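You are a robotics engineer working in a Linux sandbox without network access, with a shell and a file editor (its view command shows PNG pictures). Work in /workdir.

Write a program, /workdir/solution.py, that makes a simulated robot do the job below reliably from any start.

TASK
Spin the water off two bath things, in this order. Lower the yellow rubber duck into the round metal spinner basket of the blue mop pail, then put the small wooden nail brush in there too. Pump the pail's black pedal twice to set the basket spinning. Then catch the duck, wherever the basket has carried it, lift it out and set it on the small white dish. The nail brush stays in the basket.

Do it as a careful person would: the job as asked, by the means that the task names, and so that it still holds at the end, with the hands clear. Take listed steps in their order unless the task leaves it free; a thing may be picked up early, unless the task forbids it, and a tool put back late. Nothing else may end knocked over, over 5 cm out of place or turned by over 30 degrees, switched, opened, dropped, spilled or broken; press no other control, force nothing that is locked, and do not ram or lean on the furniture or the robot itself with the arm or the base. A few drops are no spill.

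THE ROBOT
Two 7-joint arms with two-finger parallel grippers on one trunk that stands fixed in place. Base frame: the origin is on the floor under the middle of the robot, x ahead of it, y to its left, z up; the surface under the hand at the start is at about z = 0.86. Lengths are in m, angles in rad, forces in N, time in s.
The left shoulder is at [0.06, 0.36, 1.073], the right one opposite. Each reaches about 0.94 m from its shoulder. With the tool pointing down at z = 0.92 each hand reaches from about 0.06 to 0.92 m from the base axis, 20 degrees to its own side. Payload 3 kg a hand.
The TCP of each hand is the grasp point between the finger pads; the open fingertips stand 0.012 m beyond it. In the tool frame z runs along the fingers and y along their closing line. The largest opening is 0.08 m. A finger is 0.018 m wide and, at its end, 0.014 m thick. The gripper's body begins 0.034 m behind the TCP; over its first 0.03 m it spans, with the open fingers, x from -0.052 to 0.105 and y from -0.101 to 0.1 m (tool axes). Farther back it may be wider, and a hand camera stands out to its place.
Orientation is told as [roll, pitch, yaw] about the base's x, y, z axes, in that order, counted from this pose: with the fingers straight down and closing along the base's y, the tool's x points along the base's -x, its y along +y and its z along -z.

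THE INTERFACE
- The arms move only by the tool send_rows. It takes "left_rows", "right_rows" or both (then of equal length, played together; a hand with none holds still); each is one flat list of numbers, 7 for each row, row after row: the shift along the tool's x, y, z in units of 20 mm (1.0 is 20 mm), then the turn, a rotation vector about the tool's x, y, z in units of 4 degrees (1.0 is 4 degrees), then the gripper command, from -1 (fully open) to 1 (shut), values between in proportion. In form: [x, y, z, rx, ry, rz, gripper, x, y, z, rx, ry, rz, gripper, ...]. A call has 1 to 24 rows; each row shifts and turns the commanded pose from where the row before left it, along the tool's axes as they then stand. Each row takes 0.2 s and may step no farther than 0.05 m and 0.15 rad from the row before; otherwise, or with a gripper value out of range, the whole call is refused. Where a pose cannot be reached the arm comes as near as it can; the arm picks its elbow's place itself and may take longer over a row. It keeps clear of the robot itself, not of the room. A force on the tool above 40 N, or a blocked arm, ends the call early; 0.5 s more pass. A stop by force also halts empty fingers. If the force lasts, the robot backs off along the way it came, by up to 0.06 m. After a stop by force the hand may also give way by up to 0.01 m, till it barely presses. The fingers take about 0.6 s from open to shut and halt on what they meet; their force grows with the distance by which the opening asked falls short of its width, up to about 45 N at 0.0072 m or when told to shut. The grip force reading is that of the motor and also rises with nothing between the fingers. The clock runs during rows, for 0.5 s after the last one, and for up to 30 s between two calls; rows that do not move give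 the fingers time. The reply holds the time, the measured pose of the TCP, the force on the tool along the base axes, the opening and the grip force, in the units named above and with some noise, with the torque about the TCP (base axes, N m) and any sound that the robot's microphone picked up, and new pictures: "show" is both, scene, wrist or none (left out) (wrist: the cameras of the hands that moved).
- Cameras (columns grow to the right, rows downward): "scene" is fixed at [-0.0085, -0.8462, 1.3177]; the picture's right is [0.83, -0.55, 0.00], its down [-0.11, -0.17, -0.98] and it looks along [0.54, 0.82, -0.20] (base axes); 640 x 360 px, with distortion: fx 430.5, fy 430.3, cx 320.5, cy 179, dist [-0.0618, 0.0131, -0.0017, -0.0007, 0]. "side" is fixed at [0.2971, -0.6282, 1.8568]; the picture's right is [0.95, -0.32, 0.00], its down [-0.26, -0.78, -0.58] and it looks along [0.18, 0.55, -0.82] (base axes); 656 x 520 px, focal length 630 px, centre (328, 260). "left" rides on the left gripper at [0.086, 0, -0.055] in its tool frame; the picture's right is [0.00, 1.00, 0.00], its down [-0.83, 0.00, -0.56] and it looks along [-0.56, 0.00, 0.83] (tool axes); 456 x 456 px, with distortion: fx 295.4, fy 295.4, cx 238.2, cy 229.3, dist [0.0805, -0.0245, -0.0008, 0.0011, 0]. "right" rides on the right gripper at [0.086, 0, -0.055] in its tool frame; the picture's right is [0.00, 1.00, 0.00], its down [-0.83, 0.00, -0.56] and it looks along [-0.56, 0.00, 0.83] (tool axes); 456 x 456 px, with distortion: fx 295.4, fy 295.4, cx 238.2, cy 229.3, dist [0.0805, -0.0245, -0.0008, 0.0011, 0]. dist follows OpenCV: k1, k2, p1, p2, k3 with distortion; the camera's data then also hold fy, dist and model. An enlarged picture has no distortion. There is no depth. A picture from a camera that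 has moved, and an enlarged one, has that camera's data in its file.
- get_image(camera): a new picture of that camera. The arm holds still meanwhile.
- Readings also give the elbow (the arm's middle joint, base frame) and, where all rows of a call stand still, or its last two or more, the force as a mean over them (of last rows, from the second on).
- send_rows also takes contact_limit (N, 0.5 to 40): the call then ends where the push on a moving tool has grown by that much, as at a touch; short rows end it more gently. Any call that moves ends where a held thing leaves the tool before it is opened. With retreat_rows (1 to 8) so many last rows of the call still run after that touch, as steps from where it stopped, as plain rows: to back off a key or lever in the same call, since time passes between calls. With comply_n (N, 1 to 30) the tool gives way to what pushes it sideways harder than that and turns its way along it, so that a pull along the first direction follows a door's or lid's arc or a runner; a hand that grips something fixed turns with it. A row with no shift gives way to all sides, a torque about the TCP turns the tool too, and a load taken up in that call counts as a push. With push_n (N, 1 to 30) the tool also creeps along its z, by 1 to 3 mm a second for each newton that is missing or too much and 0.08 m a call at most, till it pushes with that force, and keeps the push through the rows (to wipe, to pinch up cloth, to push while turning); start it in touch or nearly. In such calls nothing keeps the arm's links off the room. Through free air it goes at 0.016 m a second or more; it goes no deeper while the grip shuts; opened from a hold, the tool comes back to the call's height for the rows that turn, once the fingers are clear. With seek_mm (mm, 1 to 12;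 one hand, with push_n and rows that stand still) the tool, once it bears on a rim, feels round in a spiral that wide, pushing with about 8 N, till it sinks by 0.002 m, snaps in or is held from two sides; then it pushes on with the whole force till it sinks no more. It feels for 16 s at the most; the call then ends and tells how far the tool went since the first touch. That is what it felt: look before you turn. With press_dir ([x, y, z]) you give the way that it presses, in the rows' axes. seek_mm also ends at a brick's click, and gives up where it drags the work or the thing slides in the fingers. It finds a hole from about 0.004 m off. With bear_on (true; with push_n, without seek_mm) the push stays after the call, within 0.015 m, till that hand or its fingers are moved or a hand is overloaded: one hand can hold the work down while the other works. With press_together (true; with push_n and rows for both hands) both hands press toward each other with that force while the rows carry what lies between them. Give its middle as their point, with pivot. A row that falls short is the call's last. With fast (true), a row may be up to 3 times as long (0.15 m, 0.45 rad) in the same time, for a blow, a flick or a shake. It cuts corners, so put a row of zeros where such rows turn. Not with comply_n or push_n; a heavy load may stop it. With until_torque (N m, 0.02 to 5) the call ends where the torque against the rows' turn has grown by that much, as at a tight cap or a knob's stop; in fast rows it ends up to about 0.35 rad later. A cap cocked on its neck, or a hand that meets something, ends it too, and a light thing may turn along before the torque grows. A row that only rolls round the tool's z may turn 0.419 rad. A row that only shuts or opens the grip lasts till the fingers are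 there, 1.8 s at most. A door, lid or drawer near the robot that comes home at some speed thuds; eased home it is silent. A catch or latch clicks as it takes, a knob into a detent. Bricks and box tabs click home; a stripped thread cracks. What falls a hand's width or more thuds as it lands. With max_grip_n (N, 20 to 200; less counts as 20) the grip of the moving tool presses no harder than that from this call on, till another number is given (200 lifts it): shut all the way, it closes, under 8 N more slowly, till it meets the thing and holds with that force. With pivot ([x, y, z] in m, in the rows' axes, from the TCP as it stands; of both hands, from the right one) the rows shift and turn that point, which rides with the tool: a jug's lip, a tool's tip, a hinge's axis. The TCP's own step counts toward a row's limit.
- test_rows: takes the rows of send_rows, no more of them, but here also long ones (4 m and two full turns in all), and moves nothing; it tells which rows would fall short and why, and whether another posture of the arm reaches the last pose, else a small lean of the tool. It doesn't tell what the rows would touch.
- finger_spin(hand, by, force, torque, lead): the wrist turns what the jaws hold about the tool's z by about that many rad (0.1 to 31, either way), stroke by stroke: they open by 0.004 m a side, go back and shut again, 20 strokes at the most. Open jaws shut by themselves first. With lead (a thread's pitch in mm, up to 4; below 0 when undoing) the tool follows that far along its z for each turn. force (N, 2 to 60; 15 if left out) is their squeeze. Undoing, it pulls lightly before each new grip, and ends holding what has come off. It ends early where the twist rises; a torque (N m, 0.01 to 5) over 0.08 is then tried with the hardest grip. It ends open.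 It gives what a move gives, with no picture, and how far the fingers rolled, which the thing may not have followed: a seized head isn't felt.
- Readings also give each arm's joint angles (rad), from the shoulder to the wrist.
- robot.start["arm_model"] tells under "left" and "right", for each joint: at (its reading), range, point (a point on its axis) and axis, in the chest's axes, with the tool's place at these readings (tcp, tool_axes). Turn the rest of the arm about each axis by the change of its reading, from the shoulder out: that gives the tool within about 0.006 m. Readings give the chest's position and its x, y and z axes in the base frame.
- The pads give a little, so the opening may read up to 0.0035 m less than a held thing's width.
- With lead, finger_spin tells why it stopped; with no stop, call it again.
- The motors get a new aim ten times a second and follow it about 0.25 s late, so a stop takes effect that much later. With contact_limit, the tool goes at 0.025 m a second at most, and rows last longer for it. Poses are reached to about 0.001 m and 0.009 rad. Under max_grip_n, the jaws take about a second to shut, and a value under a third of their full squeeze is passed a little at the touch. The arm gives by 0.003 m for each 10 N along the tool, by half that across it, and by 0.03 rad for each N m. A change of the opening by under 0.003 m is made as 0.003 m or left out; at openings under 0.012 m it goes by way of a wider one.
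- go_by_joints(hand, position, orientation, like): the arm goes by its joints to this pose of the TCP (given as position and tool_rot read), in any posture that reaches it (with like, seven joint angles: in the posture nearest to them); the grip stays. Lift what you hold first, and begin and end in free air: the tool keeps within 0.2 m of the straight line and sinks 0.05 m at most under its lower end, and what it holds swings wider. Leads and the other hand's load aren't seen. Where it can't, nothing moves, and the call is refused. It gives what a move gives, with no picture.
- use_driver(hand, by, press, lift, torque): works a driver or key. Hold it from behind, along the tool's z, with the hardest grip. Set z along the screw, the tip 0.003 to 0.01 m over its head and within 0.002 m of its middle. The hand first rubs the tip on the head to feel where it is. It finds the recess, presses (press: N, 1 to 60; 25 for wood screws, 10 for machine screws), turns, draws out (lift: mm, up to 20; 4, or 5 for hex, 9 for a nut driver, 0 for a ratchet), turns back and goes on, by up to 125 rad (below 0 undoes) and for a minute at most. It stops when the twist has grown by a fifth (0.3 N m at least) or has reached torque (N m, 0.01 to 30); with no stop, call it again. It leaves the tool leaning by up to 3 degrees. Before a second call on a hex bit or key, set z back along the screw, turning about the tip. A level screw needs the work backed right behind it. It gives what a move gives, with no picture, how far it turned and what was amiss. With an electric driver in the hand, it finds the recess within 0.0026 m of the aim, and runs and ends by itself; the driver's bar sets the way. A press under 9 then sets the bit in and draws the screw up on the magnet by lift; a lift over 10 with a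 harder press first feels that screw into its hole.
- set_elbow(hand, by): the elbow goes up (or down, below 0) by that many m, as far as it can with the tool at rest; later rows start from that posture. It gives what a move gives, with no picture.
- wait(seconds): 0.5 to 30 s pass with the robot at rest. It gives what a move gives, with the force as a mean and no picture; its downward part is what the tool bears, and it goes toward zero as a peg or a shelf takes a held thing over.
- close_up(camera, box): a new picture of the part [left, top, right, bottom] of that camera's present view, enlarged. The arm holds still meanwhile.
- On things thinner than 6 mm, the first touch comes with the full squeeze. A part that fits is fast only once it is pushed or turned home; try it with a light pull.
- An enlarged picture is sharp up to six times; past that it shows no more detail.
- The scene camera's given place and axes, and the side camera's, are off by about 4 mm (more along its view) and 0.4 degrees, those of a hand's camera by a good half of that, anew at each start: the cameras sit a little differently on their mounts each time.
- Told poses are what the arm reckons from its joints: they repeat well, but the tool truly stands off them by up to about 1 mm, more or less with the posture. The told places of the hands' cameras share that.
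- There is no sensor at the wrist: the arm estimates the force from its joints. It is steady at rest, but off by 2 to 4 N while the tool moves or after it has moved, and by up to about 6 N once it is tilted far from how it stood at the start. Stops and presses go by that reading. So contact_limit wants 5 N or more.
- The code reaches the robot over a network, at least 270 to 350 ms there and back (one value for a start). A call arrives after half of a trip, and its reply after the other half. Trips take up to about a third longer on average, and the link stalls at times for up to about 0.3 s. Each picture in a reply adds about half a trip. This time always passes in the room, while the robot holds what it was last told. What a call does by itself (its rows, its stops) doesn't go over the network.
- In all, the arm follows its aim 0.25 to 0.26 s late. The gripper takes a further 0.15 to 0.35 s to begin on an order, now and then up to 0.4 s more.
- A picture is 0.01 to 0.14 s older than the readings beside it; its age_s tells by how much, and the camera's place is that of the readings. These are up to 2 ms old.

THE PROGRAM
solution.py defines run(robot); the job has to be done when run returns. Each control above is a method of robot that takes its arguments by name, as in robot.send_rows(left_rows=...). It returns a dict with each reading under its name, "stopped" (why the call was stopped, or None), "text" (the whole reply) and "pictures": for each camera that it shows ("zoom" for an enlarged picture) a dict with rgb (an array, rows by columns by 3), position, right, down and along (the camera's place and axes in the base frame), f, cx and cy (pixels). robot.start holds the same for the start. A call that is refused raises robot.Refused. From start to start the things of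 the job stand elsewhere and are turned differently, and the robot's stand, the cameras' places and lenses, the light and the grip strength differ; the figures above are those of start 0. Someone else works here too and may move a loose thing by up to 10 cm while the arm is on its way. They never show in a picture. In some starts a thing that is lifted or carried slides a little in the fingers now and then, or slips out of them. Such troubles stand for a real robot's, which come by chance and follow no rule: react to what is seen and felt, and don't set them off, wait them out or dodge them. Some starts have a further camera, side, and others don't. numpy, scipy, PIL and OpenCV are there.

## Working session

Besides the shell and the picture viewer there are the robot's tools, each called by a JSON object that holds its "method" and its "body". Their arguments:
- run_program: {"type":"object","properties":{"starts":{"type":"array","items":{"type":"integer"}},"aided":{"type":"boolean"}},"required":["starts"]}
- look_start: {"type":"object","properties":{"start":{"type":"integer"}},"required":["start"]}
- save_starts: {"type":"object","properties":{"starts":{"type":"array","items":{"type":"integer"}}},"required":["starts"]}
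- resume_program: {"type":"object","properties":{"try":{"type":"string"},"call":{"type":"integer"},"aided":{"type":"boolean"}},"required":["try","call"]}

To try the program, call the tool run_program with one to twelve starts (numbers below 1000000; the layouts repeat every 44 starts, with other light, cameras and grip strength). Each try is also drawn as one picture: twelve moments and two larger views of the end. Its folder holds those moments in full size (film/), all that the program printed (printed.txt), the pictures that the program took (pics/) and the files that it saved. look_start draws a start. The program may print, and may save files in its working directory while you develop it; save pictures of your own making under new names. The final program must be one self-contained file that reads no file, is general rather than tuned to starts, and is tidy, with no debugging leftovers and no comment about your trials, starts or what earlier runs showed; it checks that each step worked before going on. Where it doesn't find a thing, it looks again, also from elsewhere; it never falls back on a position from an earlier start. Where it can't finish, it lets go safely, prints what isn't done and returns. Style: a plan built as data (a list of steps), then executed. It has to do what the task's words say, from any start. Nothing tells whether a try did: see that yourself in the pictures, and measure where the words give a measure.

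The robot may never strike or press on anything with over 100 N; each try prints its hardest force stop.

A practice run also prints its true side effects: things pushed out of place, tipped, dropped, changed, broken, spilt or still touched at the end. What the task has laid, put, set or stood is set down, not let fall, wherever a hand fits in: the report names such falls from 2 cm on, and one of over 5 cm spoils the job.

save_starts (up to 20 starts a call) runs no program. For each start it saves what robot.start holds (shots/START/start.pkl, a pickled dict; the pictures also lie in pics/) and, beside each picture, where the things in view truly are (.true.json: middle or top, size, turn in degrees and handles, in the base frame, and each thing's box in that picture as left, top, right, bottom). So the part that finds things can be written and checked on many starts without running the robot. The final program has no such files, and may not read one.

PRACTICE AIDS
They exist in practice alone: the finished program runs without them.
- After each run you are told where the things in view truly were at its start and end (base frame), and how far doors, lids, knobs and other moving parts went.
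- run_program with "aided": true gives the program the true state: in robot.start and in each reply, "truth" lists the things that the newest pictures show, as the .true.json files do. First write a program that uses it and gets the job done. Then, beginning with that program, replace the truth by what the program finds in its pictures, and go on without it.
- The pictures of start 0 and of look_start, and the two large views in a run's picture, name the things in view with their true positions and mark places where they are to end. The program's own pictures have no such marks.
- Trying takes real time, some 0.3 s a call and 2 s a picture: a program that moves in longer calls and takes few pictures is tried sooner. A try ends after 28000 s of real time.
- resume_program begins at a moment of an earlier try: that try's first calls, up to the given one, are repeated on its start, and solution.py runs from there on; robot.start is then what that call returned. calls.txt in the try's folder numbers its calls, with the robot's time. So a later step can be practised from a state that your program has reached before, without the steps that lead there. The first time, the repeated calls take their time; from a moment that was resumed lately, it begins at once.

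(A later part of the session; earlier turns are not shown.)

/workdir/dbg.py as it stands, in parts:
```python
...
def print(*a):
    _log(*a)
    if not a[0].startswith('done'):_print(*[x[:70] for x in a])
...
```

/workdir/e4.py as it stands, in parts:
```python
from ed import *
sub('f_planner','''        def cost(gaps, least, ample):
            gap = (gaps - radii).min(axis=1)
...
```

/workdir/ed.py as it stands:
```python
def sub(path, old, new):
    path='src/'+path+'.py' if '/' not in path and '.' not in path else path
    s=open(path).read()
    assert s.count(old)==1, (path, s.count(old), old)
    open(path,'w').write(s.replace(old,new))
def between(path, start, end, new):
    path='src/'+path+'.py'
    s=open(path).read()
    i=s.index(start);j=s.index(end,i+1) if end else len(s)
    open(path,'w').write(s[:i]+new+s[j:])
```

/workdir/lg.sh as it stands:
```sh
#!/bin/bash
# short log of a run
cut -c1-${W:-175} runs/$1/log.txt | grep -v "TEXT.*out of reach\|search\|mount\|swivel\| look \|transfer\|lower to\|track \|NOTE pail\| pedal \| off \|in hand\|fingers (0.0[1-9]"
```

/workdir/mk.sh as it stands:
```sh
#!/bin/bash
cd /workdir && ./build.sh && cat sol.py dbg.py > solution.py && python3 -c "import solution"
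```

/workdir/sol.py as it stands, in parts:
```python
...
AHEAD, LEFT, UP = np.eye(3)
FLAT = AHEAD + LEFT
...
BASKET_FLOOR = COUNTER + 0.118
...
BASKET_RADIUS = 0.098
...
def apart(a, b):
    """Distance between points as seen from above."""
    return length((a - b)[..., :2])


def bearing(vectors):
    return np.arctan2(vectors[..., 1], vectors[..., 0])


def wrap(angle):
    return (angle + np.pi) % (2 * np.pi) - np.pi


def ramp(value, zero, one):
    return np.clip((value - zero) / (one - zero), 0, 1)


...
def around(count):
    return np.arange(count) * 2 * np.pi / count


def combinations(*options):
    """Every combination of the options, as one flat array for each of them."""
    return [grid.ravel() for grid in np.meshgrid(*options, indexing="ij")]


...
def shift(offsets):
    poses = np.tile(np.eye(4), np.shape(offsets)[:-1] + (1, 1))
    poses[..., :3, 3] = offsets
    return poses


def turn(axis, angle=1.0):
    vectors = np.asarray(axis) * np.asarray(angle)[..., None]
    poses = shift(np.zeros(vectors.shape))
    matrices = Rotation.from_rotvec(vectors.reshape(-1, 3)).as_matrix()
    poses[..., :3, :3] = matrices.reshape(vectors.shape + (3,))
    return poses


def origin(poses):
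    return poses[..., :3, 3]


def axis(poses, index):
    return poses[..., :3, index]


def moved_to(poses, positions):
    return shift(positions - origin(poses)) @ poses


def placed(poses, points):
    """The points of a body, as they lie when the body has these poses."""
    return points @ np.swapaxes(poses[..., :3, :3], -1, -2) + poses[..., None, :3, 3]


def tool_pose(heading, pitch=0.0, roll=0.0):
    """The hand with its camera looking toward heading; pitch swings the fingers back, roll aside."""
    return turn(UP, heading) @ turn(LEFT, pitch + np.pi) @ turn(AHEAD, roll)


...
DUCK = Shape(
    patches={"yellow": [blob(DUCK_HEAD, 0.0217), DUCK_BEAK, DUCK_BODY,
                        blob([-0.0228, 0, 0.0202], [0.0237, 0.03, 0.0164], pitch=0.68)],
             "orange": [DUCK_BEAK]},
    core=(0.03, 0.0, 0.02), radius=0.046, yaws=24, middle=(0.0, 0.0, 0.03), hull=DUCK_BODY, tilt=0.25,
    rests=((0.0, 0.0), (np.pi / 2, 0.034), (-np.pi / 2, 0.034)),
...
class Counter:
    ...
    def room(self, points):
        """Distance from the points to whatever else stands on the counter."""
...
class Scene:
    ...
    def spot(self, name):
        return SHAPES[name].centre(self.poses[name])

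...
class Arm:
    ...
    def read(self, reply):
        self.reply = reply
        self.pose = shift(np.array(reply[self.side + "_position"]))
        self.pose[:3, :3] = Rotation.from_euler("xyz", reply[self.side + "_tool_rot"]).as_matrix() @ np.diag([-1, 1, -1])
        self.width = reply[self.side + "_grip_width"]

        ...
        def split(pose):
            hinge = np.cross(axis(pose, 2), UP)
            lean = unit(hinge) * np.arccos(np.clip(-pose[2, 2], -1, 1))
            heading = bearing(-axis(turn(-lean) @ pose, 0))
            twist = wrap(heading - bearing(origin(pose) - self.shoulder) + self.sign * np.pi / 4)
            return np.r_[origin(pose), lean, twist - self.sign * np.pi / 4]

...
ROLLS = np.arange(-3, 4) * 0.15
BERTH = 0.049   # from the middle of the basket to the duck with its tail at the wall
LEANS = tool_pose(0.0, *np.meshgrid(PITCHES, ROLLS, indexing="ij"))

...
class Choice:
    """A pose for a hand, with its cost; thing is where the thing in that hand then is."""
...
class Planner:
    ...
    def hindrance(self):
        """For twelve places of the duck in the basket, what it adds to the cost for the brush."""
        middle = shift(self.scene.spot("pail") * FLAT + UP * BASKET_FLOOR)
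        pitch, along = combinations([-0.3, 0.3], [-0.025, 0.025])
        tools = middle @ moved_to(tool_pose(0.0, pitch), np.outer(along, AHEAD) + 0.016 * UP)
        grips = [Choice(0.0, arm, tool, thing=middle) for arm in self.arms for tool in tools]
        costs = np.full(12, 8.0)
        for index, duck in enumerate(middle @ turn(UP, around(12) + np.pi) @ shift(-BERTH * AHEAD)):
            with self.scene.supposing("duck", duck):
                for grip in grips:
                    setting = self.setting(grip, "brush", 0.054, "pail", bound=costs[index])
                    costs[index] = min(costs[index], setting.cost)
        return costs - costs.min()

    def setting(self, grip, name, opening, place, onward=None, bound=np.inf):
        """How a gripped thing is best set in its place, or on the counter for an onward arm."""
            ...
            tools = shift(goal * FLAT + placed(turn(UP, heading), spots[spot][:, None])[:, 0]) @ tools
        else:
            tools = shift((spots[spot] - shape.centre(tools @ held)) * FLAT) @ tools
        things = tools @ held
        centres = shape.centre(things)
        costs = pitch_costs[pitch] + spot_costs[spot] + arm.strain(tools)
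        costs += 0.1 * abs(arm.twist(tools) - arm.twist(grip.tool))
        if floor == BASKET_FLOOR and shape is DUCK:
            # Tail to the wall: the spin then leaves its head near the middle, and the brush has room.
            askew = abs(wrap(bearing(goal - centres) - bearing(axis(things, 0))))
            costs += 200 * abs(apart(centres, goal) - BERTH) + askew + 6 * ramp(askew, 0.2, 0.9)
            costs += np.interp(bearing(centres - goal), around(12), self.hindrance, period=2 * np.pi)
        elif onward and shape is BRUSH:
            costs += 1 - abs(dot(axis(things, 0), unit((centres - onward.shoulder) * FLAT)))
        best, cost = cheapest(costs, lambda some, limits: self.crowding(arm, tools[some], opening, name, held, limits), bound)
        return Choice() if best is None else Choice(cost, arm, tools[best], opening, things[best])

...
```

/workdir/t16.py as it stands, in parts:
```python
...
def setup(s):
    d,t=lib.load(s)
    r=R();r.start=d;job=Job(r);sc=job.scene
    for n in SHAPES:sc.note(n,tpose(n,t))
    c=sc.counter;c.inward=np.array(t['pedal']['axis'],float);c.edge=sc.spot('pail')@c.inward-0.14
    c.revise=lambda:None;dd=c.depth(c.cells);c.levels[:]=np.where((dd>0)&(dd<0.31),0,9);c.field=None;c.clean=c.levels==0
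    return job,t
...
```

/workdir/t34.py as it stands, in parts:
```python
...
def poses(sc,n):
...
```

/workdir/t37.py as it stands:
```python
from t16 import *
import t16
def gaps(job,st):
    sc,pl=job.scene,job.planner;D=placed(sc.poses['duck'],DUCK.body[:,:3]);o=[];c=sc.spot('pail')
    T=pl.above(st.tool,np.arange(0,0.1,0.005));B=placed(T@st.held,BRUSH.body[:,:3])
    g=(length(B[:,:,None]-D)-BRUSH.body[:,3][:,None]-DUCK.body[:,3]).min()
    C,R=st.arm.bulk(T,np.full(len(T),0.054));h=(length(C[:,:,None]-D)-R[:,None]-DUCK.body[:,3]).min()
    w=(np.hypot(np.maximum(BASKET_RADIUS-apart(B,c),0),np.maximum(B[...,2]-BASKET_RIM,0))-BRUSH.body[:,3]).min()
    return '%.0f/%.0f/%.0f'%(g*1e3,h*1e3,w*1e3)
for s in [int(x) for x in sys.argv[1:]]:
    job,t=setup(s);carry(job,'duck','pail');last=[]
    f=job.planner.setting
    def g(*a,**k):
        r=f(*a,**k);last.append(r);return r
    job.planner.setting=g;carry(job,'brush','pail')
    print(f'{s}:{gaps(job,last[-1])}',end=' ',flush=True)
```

```bash
cd /workdir; cat > t38.py <<'EOF'
from t16 import *
import importlib.util,re
exec(open('t37.py').read().split('for s in')[0])
job,t=setup(int(sys.argv[1]));sc=job.scene;pl=job.planner
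middle=shift(sc.spot('pail')*FLAT+UP*BASKET_FLOOR)
pitch,along=combinations([-0.3,0.3],[-0.025,0.025])
tools=middle@moved_to(tool_pose(0.0,pitch),np.outer(along,AHEAD)+0.016*UP)
grips=[Choice(0.0,arm,tool,thing=middle) for arm in job.arms for tool in tools]
for al,r in((0,0.049),(0,0.052),(0.3,0.052),(0.5,0.053),(0.7,0.054)):
    out=[]
    for b in around(8):
        sc.poses['duck']=middle@turn(UP,b+np.pi)@shift(-r*AHEAD)@turn(UP,al)
        st=min((pl.setting(g,'brush',0.054,'pail') for g in grips),key=lambda s:s.cost)
        out.append('%.1f:%s'%(st.cost,gaps(job,st)))
    D=placed(sc.poses['duck'],DUCK.body[:,:3]);print(al,r,'wall %.0f'%((BASKET_RADIUS-(apart(D,origin(middle))+DUCK.body[:,3]).max())*1e3),' '.join(out),flush=True)
EOF
python3 t38.py 0 > a.out & python3 t38.py 9 > b.out; wait; cat a.out b.out
```

```text
0 0.049 wall 5 3.2:-0/30/4 3.1:-0/30/4 3.2:1/18/2 3.0:-0/30/4 2.9:-0/30/4 2.9:-0/30/4 3.0:-0/30/4 3.1:-0/30/4
0 0.052 wall 2 2.5:3/29/4 2.4:3/29/4 2.6:3/29/4 2.3:3/29/4 2.2:3/29/4 2.2:3/29/4 2.3:3/29/4 2.4:3/29/4
0.3 0.052 wall 1 2.5:4/29/4 2.4:3/29/4 2.4:3/31/4 2.3:3/29/4 2.2:4/29/4 2.2:4/29/4 2.2:4/29/4 2.4:4/29/4
0.5 0.053 wall 0 1.9:7/28/4 1.9:7/28/4 1.8:7/28/4 1.8:7/28/4 1.7:7/28/4 1.6:10/30/4 1.7:10/30/4 1.7:7/28/4
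0.7 0.054 wall 0 1.6:7/20/10 1.5:8/17/10 1.5:7/22/10 1.4:8/17/10 1.4:8/17/10 1.4:7/20/10 1.4:7/20/10 1.5:7/20/10
0 0.049 wall 5 3.2:-0/30/4 3.4:1/18/2 3.2:1/18/2 3.0:-0/30/4 2.9:-0/30/4 2.9:-0/30/4 3.0:-0/30/4 3.1:-0/30/4
0 0.052 wall 2 2.6:3/29/4 2.9:4/20/2 2.7:4/20/2 2.3:3/29/4 2.2:3/29/4 2.2:3/29/4 2.3:3/29/4 2.4:3/29/4
0.3 0.052 wall 1 2.5:4/29/4 2.6:4/29/4 2.8:3/23/2 2.3:3/29/4 2.2:4/29/4 2.2:4/29/4 2.2:4/29/4 2.4:4/29/4
0.5 0.053 wall 0 1.9:7/28/4 2.0:7/28/4 2.3:4/10/10 1.8:7/28/4 1.7:7/28/4 1.6:10/30/4 1.7:10/30/4 1.7:7/28/4
0.7 0.054 wall 0 1.6:7/20/10 1.8:7/20/10 1.5:8/17/10 1.4:8/17/10 1.4:8/17/10 1.4:7/20/10 1.4:7/20/10 1.5:7/20/10
```

```bash
cd /workdir; cat > e5.py <<'EOF'
from ed import *
sub('f_planner','''BERTH = 0.049   # from the middle of the basket to the duck with its tail at the wall
''','''# The duck's berth is this far from the middle of the basket, facing past it by this angle:
# the spin then leaves its head in reach, and its beak is out of the brush's way.
BERTH, BERTH_ANGLE = 0.049, 0.55
''')
sub('f_planner','''            # Tail to the wall: the spin then leaves its head near the middle, and the brush has room.
            askew = abs(wrap(bearing(goal - centres) - bearing(axis(things, 0))))
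            costs += 200 * abs(apart(centres, goal) - BERTH) + askew + 6 * ramp(askew, 0.2, 0.9)
''','''            askew = abs(wrap(bearing(goal - centres) - bearing(axis(things, 0)))) - BERTH_ANGLE
            costs += 200 * abs(apart(centres, goal) - BERTH) + 2.5 * abs(askew) + 6 * ramp(askew, 0.15, 0.7)
''')
sub('f_planner','''        for index, duck in enumerate(middle @ turn(UP, around(12) + np.pi) @ shift(-BERTH * AHEAD)):
''','''        berths = middle @ turn(UP, around(12)) @ shift(BERTH * AHEAD) @ turn(UP, np.pi + BERTH_ANGLE)
        for index, duck in enumerate(berths):
''')
EOF
python3 e5.py; ./mk.sh; (python3 t37.py $(seq 0 2 43) > a.out & python3 t37.py $(seq 1 2 43) > b.out; wait); cat a.out b.out; echo; SHORT=1 python3 t16.py 0 3 9 23 35 | sed 's/{[^}]*}//g' | grep duck | cut -c1-230
```

```text
0:4/31/4 2:2/15/5 4:-3/28/4 6:5/26/2 8:5/29/4 10:6/33/12 12:4/22/11 14:3/15/5 16:4/31/4 18:6/30/4 20:5/28/4 22:-0/25/4 24:4/14/30 26:4/31/4 28:3/24/3 30:4/31/4 32:5/14/23 34:2/16/3 36:6/14/27 38:5/29/4 40:3/14/5 42:5/29/4 1:4/31/4 3:5/29/4 5:2/29/2 7:2/15/5 9:5/29/4 11:8/32/2 13:2/16/2 15:7/8/30 17:-3/25/4 19:8/18/6 21:5/14/19 23:-4/16/8 25:5/14/19 27:4/29/4 29:2/15/5 31:1/29/4 33:4/14/5 35:2/15/5 37:3/31/3 39:2/15/5 41:6/32/2 43:4/30/4 
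0 duck    [l c 0.1 lean0.00 sp0.44 tw-0.1 sk 45 > l c 0.8 lean0.00 sp0.67 tw-0.7 2.4s] r0.048 f-28 fall0.000
3 duck    [l c 0.4 lean0.00 sp0.62 tw 1.6 sk-60 > l c 3.3 lean0.15 sp0.70 tw-2.2 3.8s] r0.045 f38 fall0.003
9 duck    [l c 0.4 lean0.00 sp0.66 tw-0.3 sk-60 > l c 3.1 lean0.15 sp0.70 tw-2.2 2.2s] r0.045 f38 fall0.003
23 duck    [aside l c 0.7 lean0.45 sp0.67 tw 0.8 sk 45 > l c 0.9 lean0.45 sp0.56 tw 0.6 3.7s]  [l c 0.4 lean0.15 sp0.61 tw-2.5 sk 45 > l c 3.0 lean0.15 sp0.69 tw-2.4 0.3s] r0.047 f-28 fall0.001
35 duck    [aside l c 2.2 lean0.30 sp0.46 tw 1.6 sk 75 > l c 0.6 lean0.30 sp0.36 tw 1.6 7.2s]  [r c 0.1 lean0.00 sp0.60 tw-0.1 sk-45 > r c 0.9 lean0.00 sp0.44 tw 0.0 0.4s] r0.048 f28 fall0.000
```

{"method": "run_program", "body": {"starts": [35,9,3,23,25,19], "aided": true}}

```text
start 35: the program ran to its end; ended at 436 s after 117 calls; force stops 0; side effects: none; picture: runs/028_start35/film.png
truly, at the start (base frame, m): rubber duck middle [0.552, 0.06, 0.898], turned -54.0 degrees; mop spinner basket top [0.48, -0.15, 0.978], turned 1.0 degrees; nail brush middle [0.399, 0.121, 0.877], turned -106.0 degrees; mop pail pedal middle [0.48, -0.367, 0.956], turned to -0.0 degrees (shut 0.0, open 42.0); tablet dish middle [0.447, 0.342, 0.867], turned -99.0 degrees; mop spinner basket middle [0.48, -0.15, 1.001], turned to 1.3 degrees (shut 0.0, open 360.0); spin mop pail middle [0.48, -0.16, 0.98], turned 0.0 degrees
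truly, at the end (base frame, m): rubber duck middle [0.442, 0.337, 0.902], turned -99.0 degrees; mop spinner basket top [0.48, -0.152, 0.978], turned -136.0 degrees; nail brush middle [0.546, -0.12, 0.995], turned 118.0 degrees; mop pail pedal middle [0.481, -0.368, 0.956], turned to -0.0 degrees (shut 0.0, open 42.0); tablet dish middle [0.447, 0.342, 0.867], turned -99.0 degrees; cleaning tablet middle [0.43, 0.59, 0.863], turned -90.0 degrees; cleaning tablet middle [0.43, 0.65, 0.863], turned -90.0 degrees; small jug middle [0.498, -0.793, 0.908], turned -150.0 degrees; water jug middle [0.505, 0.82, 0.93], turned 180.0 degrees
truly, parts that move: mop pail pedal turns from 0 (shut) to 42 (open) degrees: -0 at the start, -0 to 41.1 on the way, -0 at the end; mop spinner basket turns from 0 (shut) to 360 (open) degrees: 1.3 at the start, 1.3 to 1.3 on the way, 1.3 at the end; toothbrush button slides from 0 (shut) to 4 (open) mm: -0 at the start, -0 to -0 on the way, -0 at the end; steriliser start button slides from 0 (shut) to 4 (open) mm: -0 at the start, -0 to -0 on the way, -0 at the end; charger contact bridge turns from 0 (shut) to 115 (open) degrees: 115 at the start, 115 to 115 on the way, 115 at the end; brush washer switch slides from 0 (shut) to 14 (open) mm: 0 at the start, 0 to 0 on the way, 0 at the end; nail polish drawer slides from 0 (shut) to 370 (open) mm: 0 at the start, 0 to 0 on the way, 0 at the end; mop spinner basket turns from 0 (shut) to 360 (open) degrees: 1.4 at the start, 1.4 to 1317.2 on the way, 1317.2 at the end
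lower the duck into the basket: the duck is no longer where it was; tr

start 9: the program ran to its end; ended at 503 s after 139 calls; force stops 0; side effects: none; picture: runs/028_start9/film.png
truly, at the start (base frame, m): rubber duck middle [0.784, 0.109, 0.898], turned 158.0 degrees; mop spinner basket top [0.73, -0.15, 0.978], turned 1.0 degrees; nail brush middle [0.718, 0.34, 0.877], turned 10.0 degrees; mop pail pedal middle [0.73, -0.367, 0.956], turned to -0.0 degrees (shut 0.0, open 42.0); tablet dish middle [0.716, 0.484, 0.867], turned -62.0 degrees; mop spinner basket middle [0.73, -0.15, 1.001], turned to 1.3 degrees (shut 0.0, open 360.0)
truly, at the end (base frame, m): rubber duck middle [0.718, 0.485, 0.902], turned -123.0 degrees; nail brush middle [0.738, -0.199, 0.995], turned -71.0 degrees; mop pail pedal middle [0.73, -0.367, 0.956], turned to -0.0 degrees (shut 0.0, open 42.0); tablet dish middle [0.716, 0.484, 0.867], turned -62.0 degrees
truly, parts that move: mop pail pedal turns from 0 (shut) to 42 (open) degrees: -0 at the start, -0 to 42 on the way, -0 at the end; mop spinner basket turns from 0 (shut) to 360 (open) degrees: 1.3 at the start, 0.8 to 1.4 on the way, 0.8 at the end; toothbrush button slides from 0 (shut) to 4 (open) mm: -0 at the start, -0 to -0 on the way, -0 at the end; steriliser start button slides from 0 (shut) to 4 (open) mm: -0 at the start, -0 to -0 on the way, -0 at the end; steriliser lid turns from 0 (shut) to 100 (open) degrees: -0 at the start, -0 to -0 on the way, -0 at the end; charger contact bridge turns from 0 (shut) to 115 (open) degrees: 115 at the start, 115 to 115 on the way, 115 at the end; nail polish drawer slides from 0 (shut) to 370 (open) mm: 0 at the start, 0 to 0 on the way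, 0 at the end; brush washer switch slides from 0 (shut) to 14 (open) mm: 0 at the start, 0 to 0 on the way, 0 at the end
lower the duck into the basket: the duck is no longer where it was; tr

start 3: the program ran to its end; ended at 472 s after 122 calls; force stops 0; side effects: accu tipped; accu tipped; accu was pushed out of place; accu was pushed out of place; picture: runs/028_start3/film.png
truly, at the start (base frame, m): rubber duck middle [0.73, 0.174, 0.898], turned -90.0 degrees; mop spinner basket top [0.73, -0.15, 0.978], turned 1.0 degrees; nail brush middle [0.634, 0.257, 0.877], turned 47.0 degrees; mop pail pedal middle [0.73, -0.367, 0.956], turned to -0.0 degrees (shut 0.0, open 42.0); tablet dish middle [0.731, 0.41, 0.867], turned -71.0 degrees; mop spinner basket middle [0.73, -0.15, 1.001], turned to 1.3 degrees (shut 0.0, open 360.0)
truly, at the end (base frame, m): rubber duck middle [0.738, 0.391, 0.902], turned -90.0 degrees; mop spinner basket top [0.73, -0.15, 0.978], turned -135.0 degrees; nail brush middle [0.678, -0.147, 0.995], turned 168.0 degrees; mop pail pedal middle [0.731, -0.367, 0.956], turned to -0.0 degrees (shut 0.0, open 42.0); tablet dish middle [0.731, 0.41, 0.867], turned -71.0 degrees
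truly, parts that move: mop pail pedal turns from 0 (shut) to 42 (open) degrees: -0 at the start, -0 to 42 on the way, -0 at the end; mop spinner basket turns from 0 (shut) to 360 (open) degrees: 1.3 at the start, -4.9 to 3825.3 on the way, 3824.7 at the end; toothbrush button slides from 0 (shut) to 4 (open) mm: -0 at the start, -0 to -0 on the way, -0 at the end; brush washer switch slides from 0 (shut) to 14 (open) mm: 0 at the start, 0 to 0 on the way, 0 at the end; steriliser start button slides from 0 (shut) to 4 (open) mm: -0 at the start, -0 to -0 on the way, -0 at the end; nail polish drawer slides from 0 (shut) to 370 (open) mm: 0 at the start, 0 to 0 on the way, 0 at the end; charger contact bridge turns from 0 (shut) to 115 (open) degrees: 115 at the start, 115 to 115 on the way, 115 at the end; brush washer disc turns from 0 (shut) to 360 (open) degrees: -0 at the start, -0 to -0 on the way, -0 at the end
lower the duck into the basket: the duck is no longer where it was; tr
lower the duck into the basket: stopped in row 6 (left hand): the held
lower the duck into the basket: stopped in row 5 (left hand): the held
set the duck on the dish: stopped in row 18 (right hand): the held thi

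start 23: the program ran to its end; ended at 479 s after 130 calls; force stops 0; side effects: none; picture: runs/028_start23/film.png
truly, at the start (base frame, m): rubber duck middle [0.883, 0.268, 0.898], turned -53.0 degrees; mop spinner basket top [0.78, -0.05, 0.978], turned 1.0 degrees; nail brush middle [0.712, 0.179, 0.877], turned 159.0 degrees; mop pail pedal middle [0.78, -0.267, 0.956], turned to -0.0 degrees (shut 0.0, open 42.0); tablet dish middle [0.708, 0.364, 0.867], turned 107.0 degrees; mop spinner basket middle [0.78, -0.05, 1.001], turned to 1.3 degrees (shut 0.0, open 360.0); spin mop pail middle [0.78, -0.06, 0.98], turned 0.0 degrees
truly, at the end (base frame, m): rubber duck middle [0.706, 0.357, 0.902], turned 157.0 degrees; mop spinner basket top [0.78, -0.05, 0.978], turned -121.0 degrees; nail brush middle [0.731, -0.056, 0.996], turned 36.0 degrees; mop pail pedal middle [0.78, -0.267, 0.956], turned to -0.0 degrees (shut 0.0, open 42.0); tablet dish middle [0.708, 0.364, 0.867], turned 107.0 degrees; foot file middle [0.33, -1.004, 1.088], turned 180.0 degrees
truly, parts that move: mop pail pedal turns from 0 (shut) to 42 (open) degrees: -0 at the start, -0 to 39.2 on the way, -0 at the end; mop spinner basket turns from 0 (shut) to 360 (open) degrees: 1.3 at the start, 1.1 to 3479.6 on the way, 3479.2 at the end; toothbrush button slides from 0 (shut) to 4 (open) mm: -0 at the start, -0 to -0 on the way, -0 at the end; polish mixer cup turns from 0 (shut) to 360 (open) degrees: -0 at the start, -0 to -0 on the way, -0 at the end; steriliser start button slides from 0 (shut) to 4 (open) mm: -0 at the start, -0 to -0 on the way, -0 at the end; charger contact bridge turns from 0 (shut) to 115 (open) degrees: 115 at the start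, 115 to 115 on the way, 115 at the end; nail polish drawer slides from 0 (shut) to 370 (open) mm: 0 at the start, 0 to 0 on the way, 0 at the end; brush washer switch slides from 0 (shut) to 14 (open) mm: 0 at the start, 0 to 0 on the way, 0 at the end
put the brush into the basket: stopped in row 4 (left hand): the held

start 25: the program ran to its end; ended at 353 s after 101 calls; force stops 0; side effects: none; picture: runs/028_start25/film.png
truly, at the start (base frame, m): rubber duck middle [0.81, -0.407, 0.898], turned -40.0 degrees; mop spinner basket top [0.516, -0.587, 0.978], turned -44.0 degrees; nail brush middle [0.644, -0.317, 0.877], turned 53.0 degrees; mop pail pedal middle [0.363, -0.74, 0.956], turned to -0.0 degrees (shut 0.0, open 42.0); tablet dish middle [0.762, -0.23, 0.867], turned -120.0 degrees; mop spinner basket middle [0.516, -0.587, 1.001], turned to 1.3 degrees (shut 0.0, open 360.0); spin mop pail middle [0.509, -0.594, 0.98], turned -45.0 degrees
truly, at the end (base frame, m): rubber duck middle [0.764, -0.229, 0.902], turned 86.0 degrees; mop spinner basket top [0.516, -0.587, 0.978], turned 29.0 degrees; nail brush middle [0.569, -0.541, 0.995], turned 129.0 degrees; mop pail pedal middle [0.363, -0.741, 0.956], turned to -0.0 degrees (shut 0.0, open 42.0); tablet dish middle [0.762, -0.23, 0.867], turned -120.0 degrees; mop spinner basket middle [0.516, -0.587, 1.001], turned to 3674.0 degrees (shut 0.0, open 360.0); spin mop pail middle [0.509, -0.594, 0.98], turned -45.0 degrees
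truly, parts that move: mop pail pedal turns from 0 (shut) to 42 (open) degrees: -0 at the start, -0 to 38.3 on the way, -0 at the end; mop spinner basket turns from 0 (shut) to 360 (open) degrees: 1.3 at the start, -0 to 3674 on the way, 3674 at the end; brush washer switch slides from 0 (shut) to 14 (open) mm: 0 at the start, 0 to 0 on the way, 0 at the end; toothbrush button slides from 0 (shut) to 4 (open) mm: -0 at the start, -0 to -0 on the way, -0 at the end; steriliser start button slides from 0 (shut) to 4 (open) mm: -0 at the start, -0 to -0 on the way, -0 at the end; charger contact bridge turns from 0 (shut) to 115 (open) degrees: 115 at the start, 115 to 115 on the way, 115 at the end; nail polish drawer slides from 0 (shut) to 370 (open) mm: 0 at the start, 0 to 0 on the way, 0 at the end; battery drawer slides from 0 (shut) to 370 (open) mm: 0 at the start, 0 to 0 on the way, 0 at the end

start 19: the program ran to its end; ended at 383 s after 103 calls; force stops 0; side effects: none; picture: runs/028_start19/film.png
truly, at the start (base frame, m): rubber duck middle [0.639, 0.01, 0.898], turned -157.0 degrees; mop spinner basket top [0.63, -0.2, 0.978], turned 1.0 degrees; nail brush middle [0.689, 0.294, 0.877], turned -70.0 degrees; mop pail pedal middle [0.63, -0.417, 0.956], turned to -0.0 degrees (shut 0.0, open 42.0); tablet dish middle [0.72, 0.147, 0.867], turned -98.0 degrees; mop spinner basket middle [0.63, -0.2, 1.001], turned to 1.3 degrees (shut 0.0, open 360.0)
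truly, at the end (base frame, m): rubber duck middle [0.705, 0.134, 0.905], turned -14.0 degrees; mop spinner basket top [0.629, -0.201, 0.978], turned 162.0 degrees; nail brush middle [0.64, -0.249, 0.995], turned -67.0 degrees; mop pail pedal middle [0.63, -0.418, 0.956], turned to -0.0 degrees (shut 0.0, open 42.0); tablet dish middle [0.72, 0.147, 0.867], turned -98.0 degrees
truly, parts that move: mop pail pedal turns from 0 (shut) to 42 (open) degrees: -0 at the start, -0 to 42 on the way, -0 at the end; mop spinner basket turns from 0 (shut) to 360 (open) degrees: 1.3 at the start, 1.2 to 1704.9 on the way, 1704.9 at the end; toothbrush button slides from 0 (shut) to 4 (open) mm: -0 at the start, -0 to -0 on the way, -0 at the end; brush washer switch slides from 0 (shut) to 14 (open) mm: 0 at the start, 0 to 0 on the way, 0 at the end; charger contact bridge turns from 0 (shut) to 115 (open) degrees: 115 at the start, 115 to 115 on the way, 115 at the end; steriliser start button slides from 0 (shut) to 4 (open) mm: -0 at the start, -0 to -0 on the way, -0 at the end; nail polish drawer slides from 0 (shut) to 370 (open) mm: 0 at the start, 0 to 0 on the way, 0 at the end; brush washer disc turns from 0 (shut) to 360 (open) degrees: -0 at the start, -0 to -0 on the way, -0 at the end
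set the duck on the dish: the hand met something on its way down; tryi
```

```bash
cd /workdir && ls runs | tail -12 && W=220 ./lg.sh 028_start3
```

```text
026_start40
026_start8
026_start9
027_start0
027_start13
027_start35
028_start19
028_start23
028_start25
028_start3
028_start35
028_start9
  42.4 #10 NOTE dish (0.732 0.408 0.860) yaw -0 up 1.00 ERR 0.9 -1.9 score 0.66 edge -2 0.160
  50.7 #12 NOTE brush (0.634 0.256 0.877) yaw -134 up 1.00 ERR 0.3 -0.6 0.0 yaw -1 tilt 0 score 0.79 edge -2 0.163
done: find the things
  61.4 #14 NOTE duck (0.730 0.172 0.860) yaw -92 up 1.00 ERR 0.2 -1.5 -0.5 yaw -2 tilt 0 score 0.57 edge -2 0.163
  61.4 #14 MOVE ('duck', 'pail') left c0.0 (0.730 0.156 0.917) head -77 lean 0.00 span 0.61 tw -0.3 op 0.071 aside left held [0.016 0.004 0.057] 3.8s
lower the duck into the basket: the duck is no longer where it was; trying again
  97.0 #21 NOTE duck (0.785 0.169 0.860) yaw -83 up 1.00 ERR -0.2 -0.7 -0.5 yaw 1 tilt 0 score 0.68 edge -2 0.163
  97.0 #21 MOVE ('duck', 'pail') left c0.4 (0.789 0.151 0.917) head 37 lean 0.00 span 0.67 tw 1.7 op 0.077 aside None held [-0.008  0.017  0.057] 2.1s
 127.5 #27  fingers (0.0,) 0.0476 17.6
 129.5 #28  setting left c3.1 (0.691 -0.129 1.039) head 150 lean 0.15 span 0.70 tw -2.2 op 0.064 aside None thing [-0.044  0.006  0.121]
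 129.5 #28  haul 34:d0.17,r0.26,z0.96 16:d0.14,r0.03,z1.19 0.0s
 140.7 #31   STOP stopped in row 6 (left hand): the held thing left the tool; the commanded pose is now the measured one
 140.7 #31   TEXT heard: thud
lower the duck into the basket: stopped in row 6 (left hand): the held thing left the tool; the commanded pose is now the measured one; trying again
 156.1 #36 NOTE duck (0.876 0.078 0.860) yaw 4 up 1.00 ERR 0.2 -1.3 -0.5 yaw 0 tilt 0 score 0.59 edge -2 0.163
 156.1 #36 MOVE ('duck', 'pail') left c4.3 (0.890 0.079 0.917) head 34 lean 0.63 span 0.68 tw 1.6 op 0.071 aside left held [0.036 0.026 0.038] 3.1s
 181.4 #41  fingers (0.0,) 0.0411 18.2
 183.6 #42  setting left c0.9 (0.724 0.141 0.917) head 30 lean 0.63 span 0.51 tw 1.5 op 0.057 aside left thing [-0.018  0.29   0.   ]
 183.6 #42  haul 5:d0.17,r0.23,z0.96 17:d0.17,r0.26,z0.96 1:d0.15,r0.30,z0.96 0.1s
 186.2 #43   STOP stopped in row 5 (left hand): the held thing left the tool; the commanded pose is now the measured one
lower the duck into the basket: stopped in row 5 (left hand): the held thing left the tool; the commanded pose is now the measured one; trying again
 198.1 #47 NOTE duck (0.745 0.090 0.860) yaw -5 up 1.00 ERR -0.2 -1.8 -0.5 yaw 1 tilt 0 score 0.59 edge -2 0.163
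 198.1 #47 MOVE ('duck', 'pail') left c0.3 (0.761 0.090 0.917) head 145 lean 0.15 span 0.63 tw -2.6 op 0.073 aside None held [-0.022  0.009  0.055] 2.6s
 226.8 #52  fingers (0.0,) 0.042 16.7
 228.9 #53  setting left c3.6 (0.704 -0.124 1.036) head 150 lean 0.15 span 0.70 tw -2.2 op 0.058 aside None thing [-0.04   0.026  0.118]
 228.9 #53  haul 5:d0.17,r0.26,z0.96 16:d0.15,r0.02,z1.19 0.0s
 235.6 #55  setting left c3.5 (0.704 -0.124 1.036) head 150 lean 0.15 span 0.70 tw -2.2 op 0.058 aside None thing [-0.041  0.025  0.119]
 235.6 #55  haul 4:d0.15,r0.02,z1.19 0.0s
 247.3 #59   STOP stopped in row 2 (left hand): the force on the tool changed by as much as was asked; the commanded pose now li
 274.9 #67 NOTE duck (0.692 -0.125 0.978) yaw -6 up 1.00 ERR 0.2 0.2 -0.5 yaw -1 tilt 0 score 0.42 edge -2 0.165
done: lower the duck into the basket
 284.0 #69 NOTE brush (0.634 0.255 0.877) yaw 46 up 1.00 ERR -0.0 -1.8 -0.0 yaw -1 tilt 0 score 0.83 edge -2 0.165
 284.0 #69 MOVE ('brush', 'pail') right c0.4 (0.617 0.237 0.893) head 46 lean 0.30 span 0.67 tw -0.8 op 0.058 aside None held [-0.019 -0.     0.023] 0.9s
 306.8 #74  fingers (0.0,) 0.0354 22.4
 308.9 #75  setting right c2.8 (0.742 -0.173 1.034) head -60 lean 0.00 span 0.64 tw -2.1 op 0.051 aside None thing [ 0.022 -0.038  0.151]
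 308.9 #75  haul 13:d0.11,r0.24,z0.94 17:d0.17,r0.02,z1.19 0.0s
 317.1 #77  setting right c2.8 (0.747 -0.180 1.041) head -60 lean 0.00 span 0.65 tw -2.1 op 0.051 aside None thing [ 0.024 -0.041  0.155]
 317.1 #77  haul 4:d0.18,r0.02,z1.19 0.0s
 340.3 #86 NOTE brush (0.761 -0.190 0.995) yaw -61 up 1.00 ERR 0.4 0.8 -0.0 yaw -0 tilt 0 score 0.43 edge -2 0.166
done: put the brush into the basket
 340.3 #86 NOTE duck (0.696 -0.121 0.978) yaw -11 up 1.00 ERR 1.1 -0.5 -0.5 yaw -0 tilt 0 score 0.54 edge -2 0.166
 340.3 #86 NOTE brush (0.761 -0.190 0.995) yaw -61 up 1.00 ERR 0.4 0.8 -0.0 yaw -0 tilt 0 score 0.44 edge -2 0.166
 353.0 #88 PRESS right c1.0 (0.730 -0.400 0.982) head 90 lean 0.30 span 0.60 tw 0.9 op 0.000
 395.2 #104 NOTE duck (0.787 -0.171 0.978) yaw -123 up 1.00 ERR -1.1 -1.6 -1.5 yaw -1 tilt 4 score 0.47 edge -2 0.165
 395.2 #104 NOTE brush (0.679 -0.148 0.995) yaw -11 up 1.00 ERR 0.5 0.4 0.0 yaw 1 tilt 0 score 0.35 edge -2 0.165
 395.2 #104 NOTE duck (0.788 -0.170 0.978) yaw -125 up 1.00 ERR -0.5 -1.5 -1.5 yaw -3 tilt 4 score 0.45 edge -2 0.165
 395.2 #104 MOVE ('duck', 'dish') right c2.2 (0.775 -0.185 1.038) head -35 lean 0.30 span 0.63 tw -1.7 op 0.077 aside left held [0.016 0.019 0.058] 2.1s
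 419.3 #109  fingers (0.0,) 0.0473 17.2
 421.4 #110  setting right c0.8 (0.713 0.120 0.920) head 15 lean 0.30 span 0.67 tw -1.2 op 0.063 aside left thing [-0.022 -0.267  0.   ]
 421.4 #110  haul 21:d0.17,r0.26,z0.97 1:d0.14,r0.28,z0.97 0.0s
 426.7 #111   STOP stopped in row 18 (right hand): the held thing left the tool; the commanded pose is now the measured one
 426.7 #111   TEXT heard: thud
set the duck on the dish: stopped in row 18 (right hand): the held thing left the tool; the commanded pose is now the measured one; trying again
 447.0 #117 NOTE duck (0.739 0.389 0.864) yaw -92 up 1.00 ERR 1.3 -1.6 -0.5 yaw -2 tilt 0 score 0.62 edge -2 0.165
 447.0 #117 NOTE dish (0.734 0.409 0.860) yaw -0 up 1.00 ERR 2.6 -0.9 score 0.37 edge -2 0.165
done: set the duck on the dish
 462.2 #120 NOTE brush (0.678 -0.147 0.995) yaw 165 up 1.00 ERR 0.4 -0.3 -0.0 yaw -3 tilt 0 score 0.44 edge -2 0.165
done: leave the brush in the basket
done: take the hands away
 471.7 #122 END cpu 56 spin 3824.7
```

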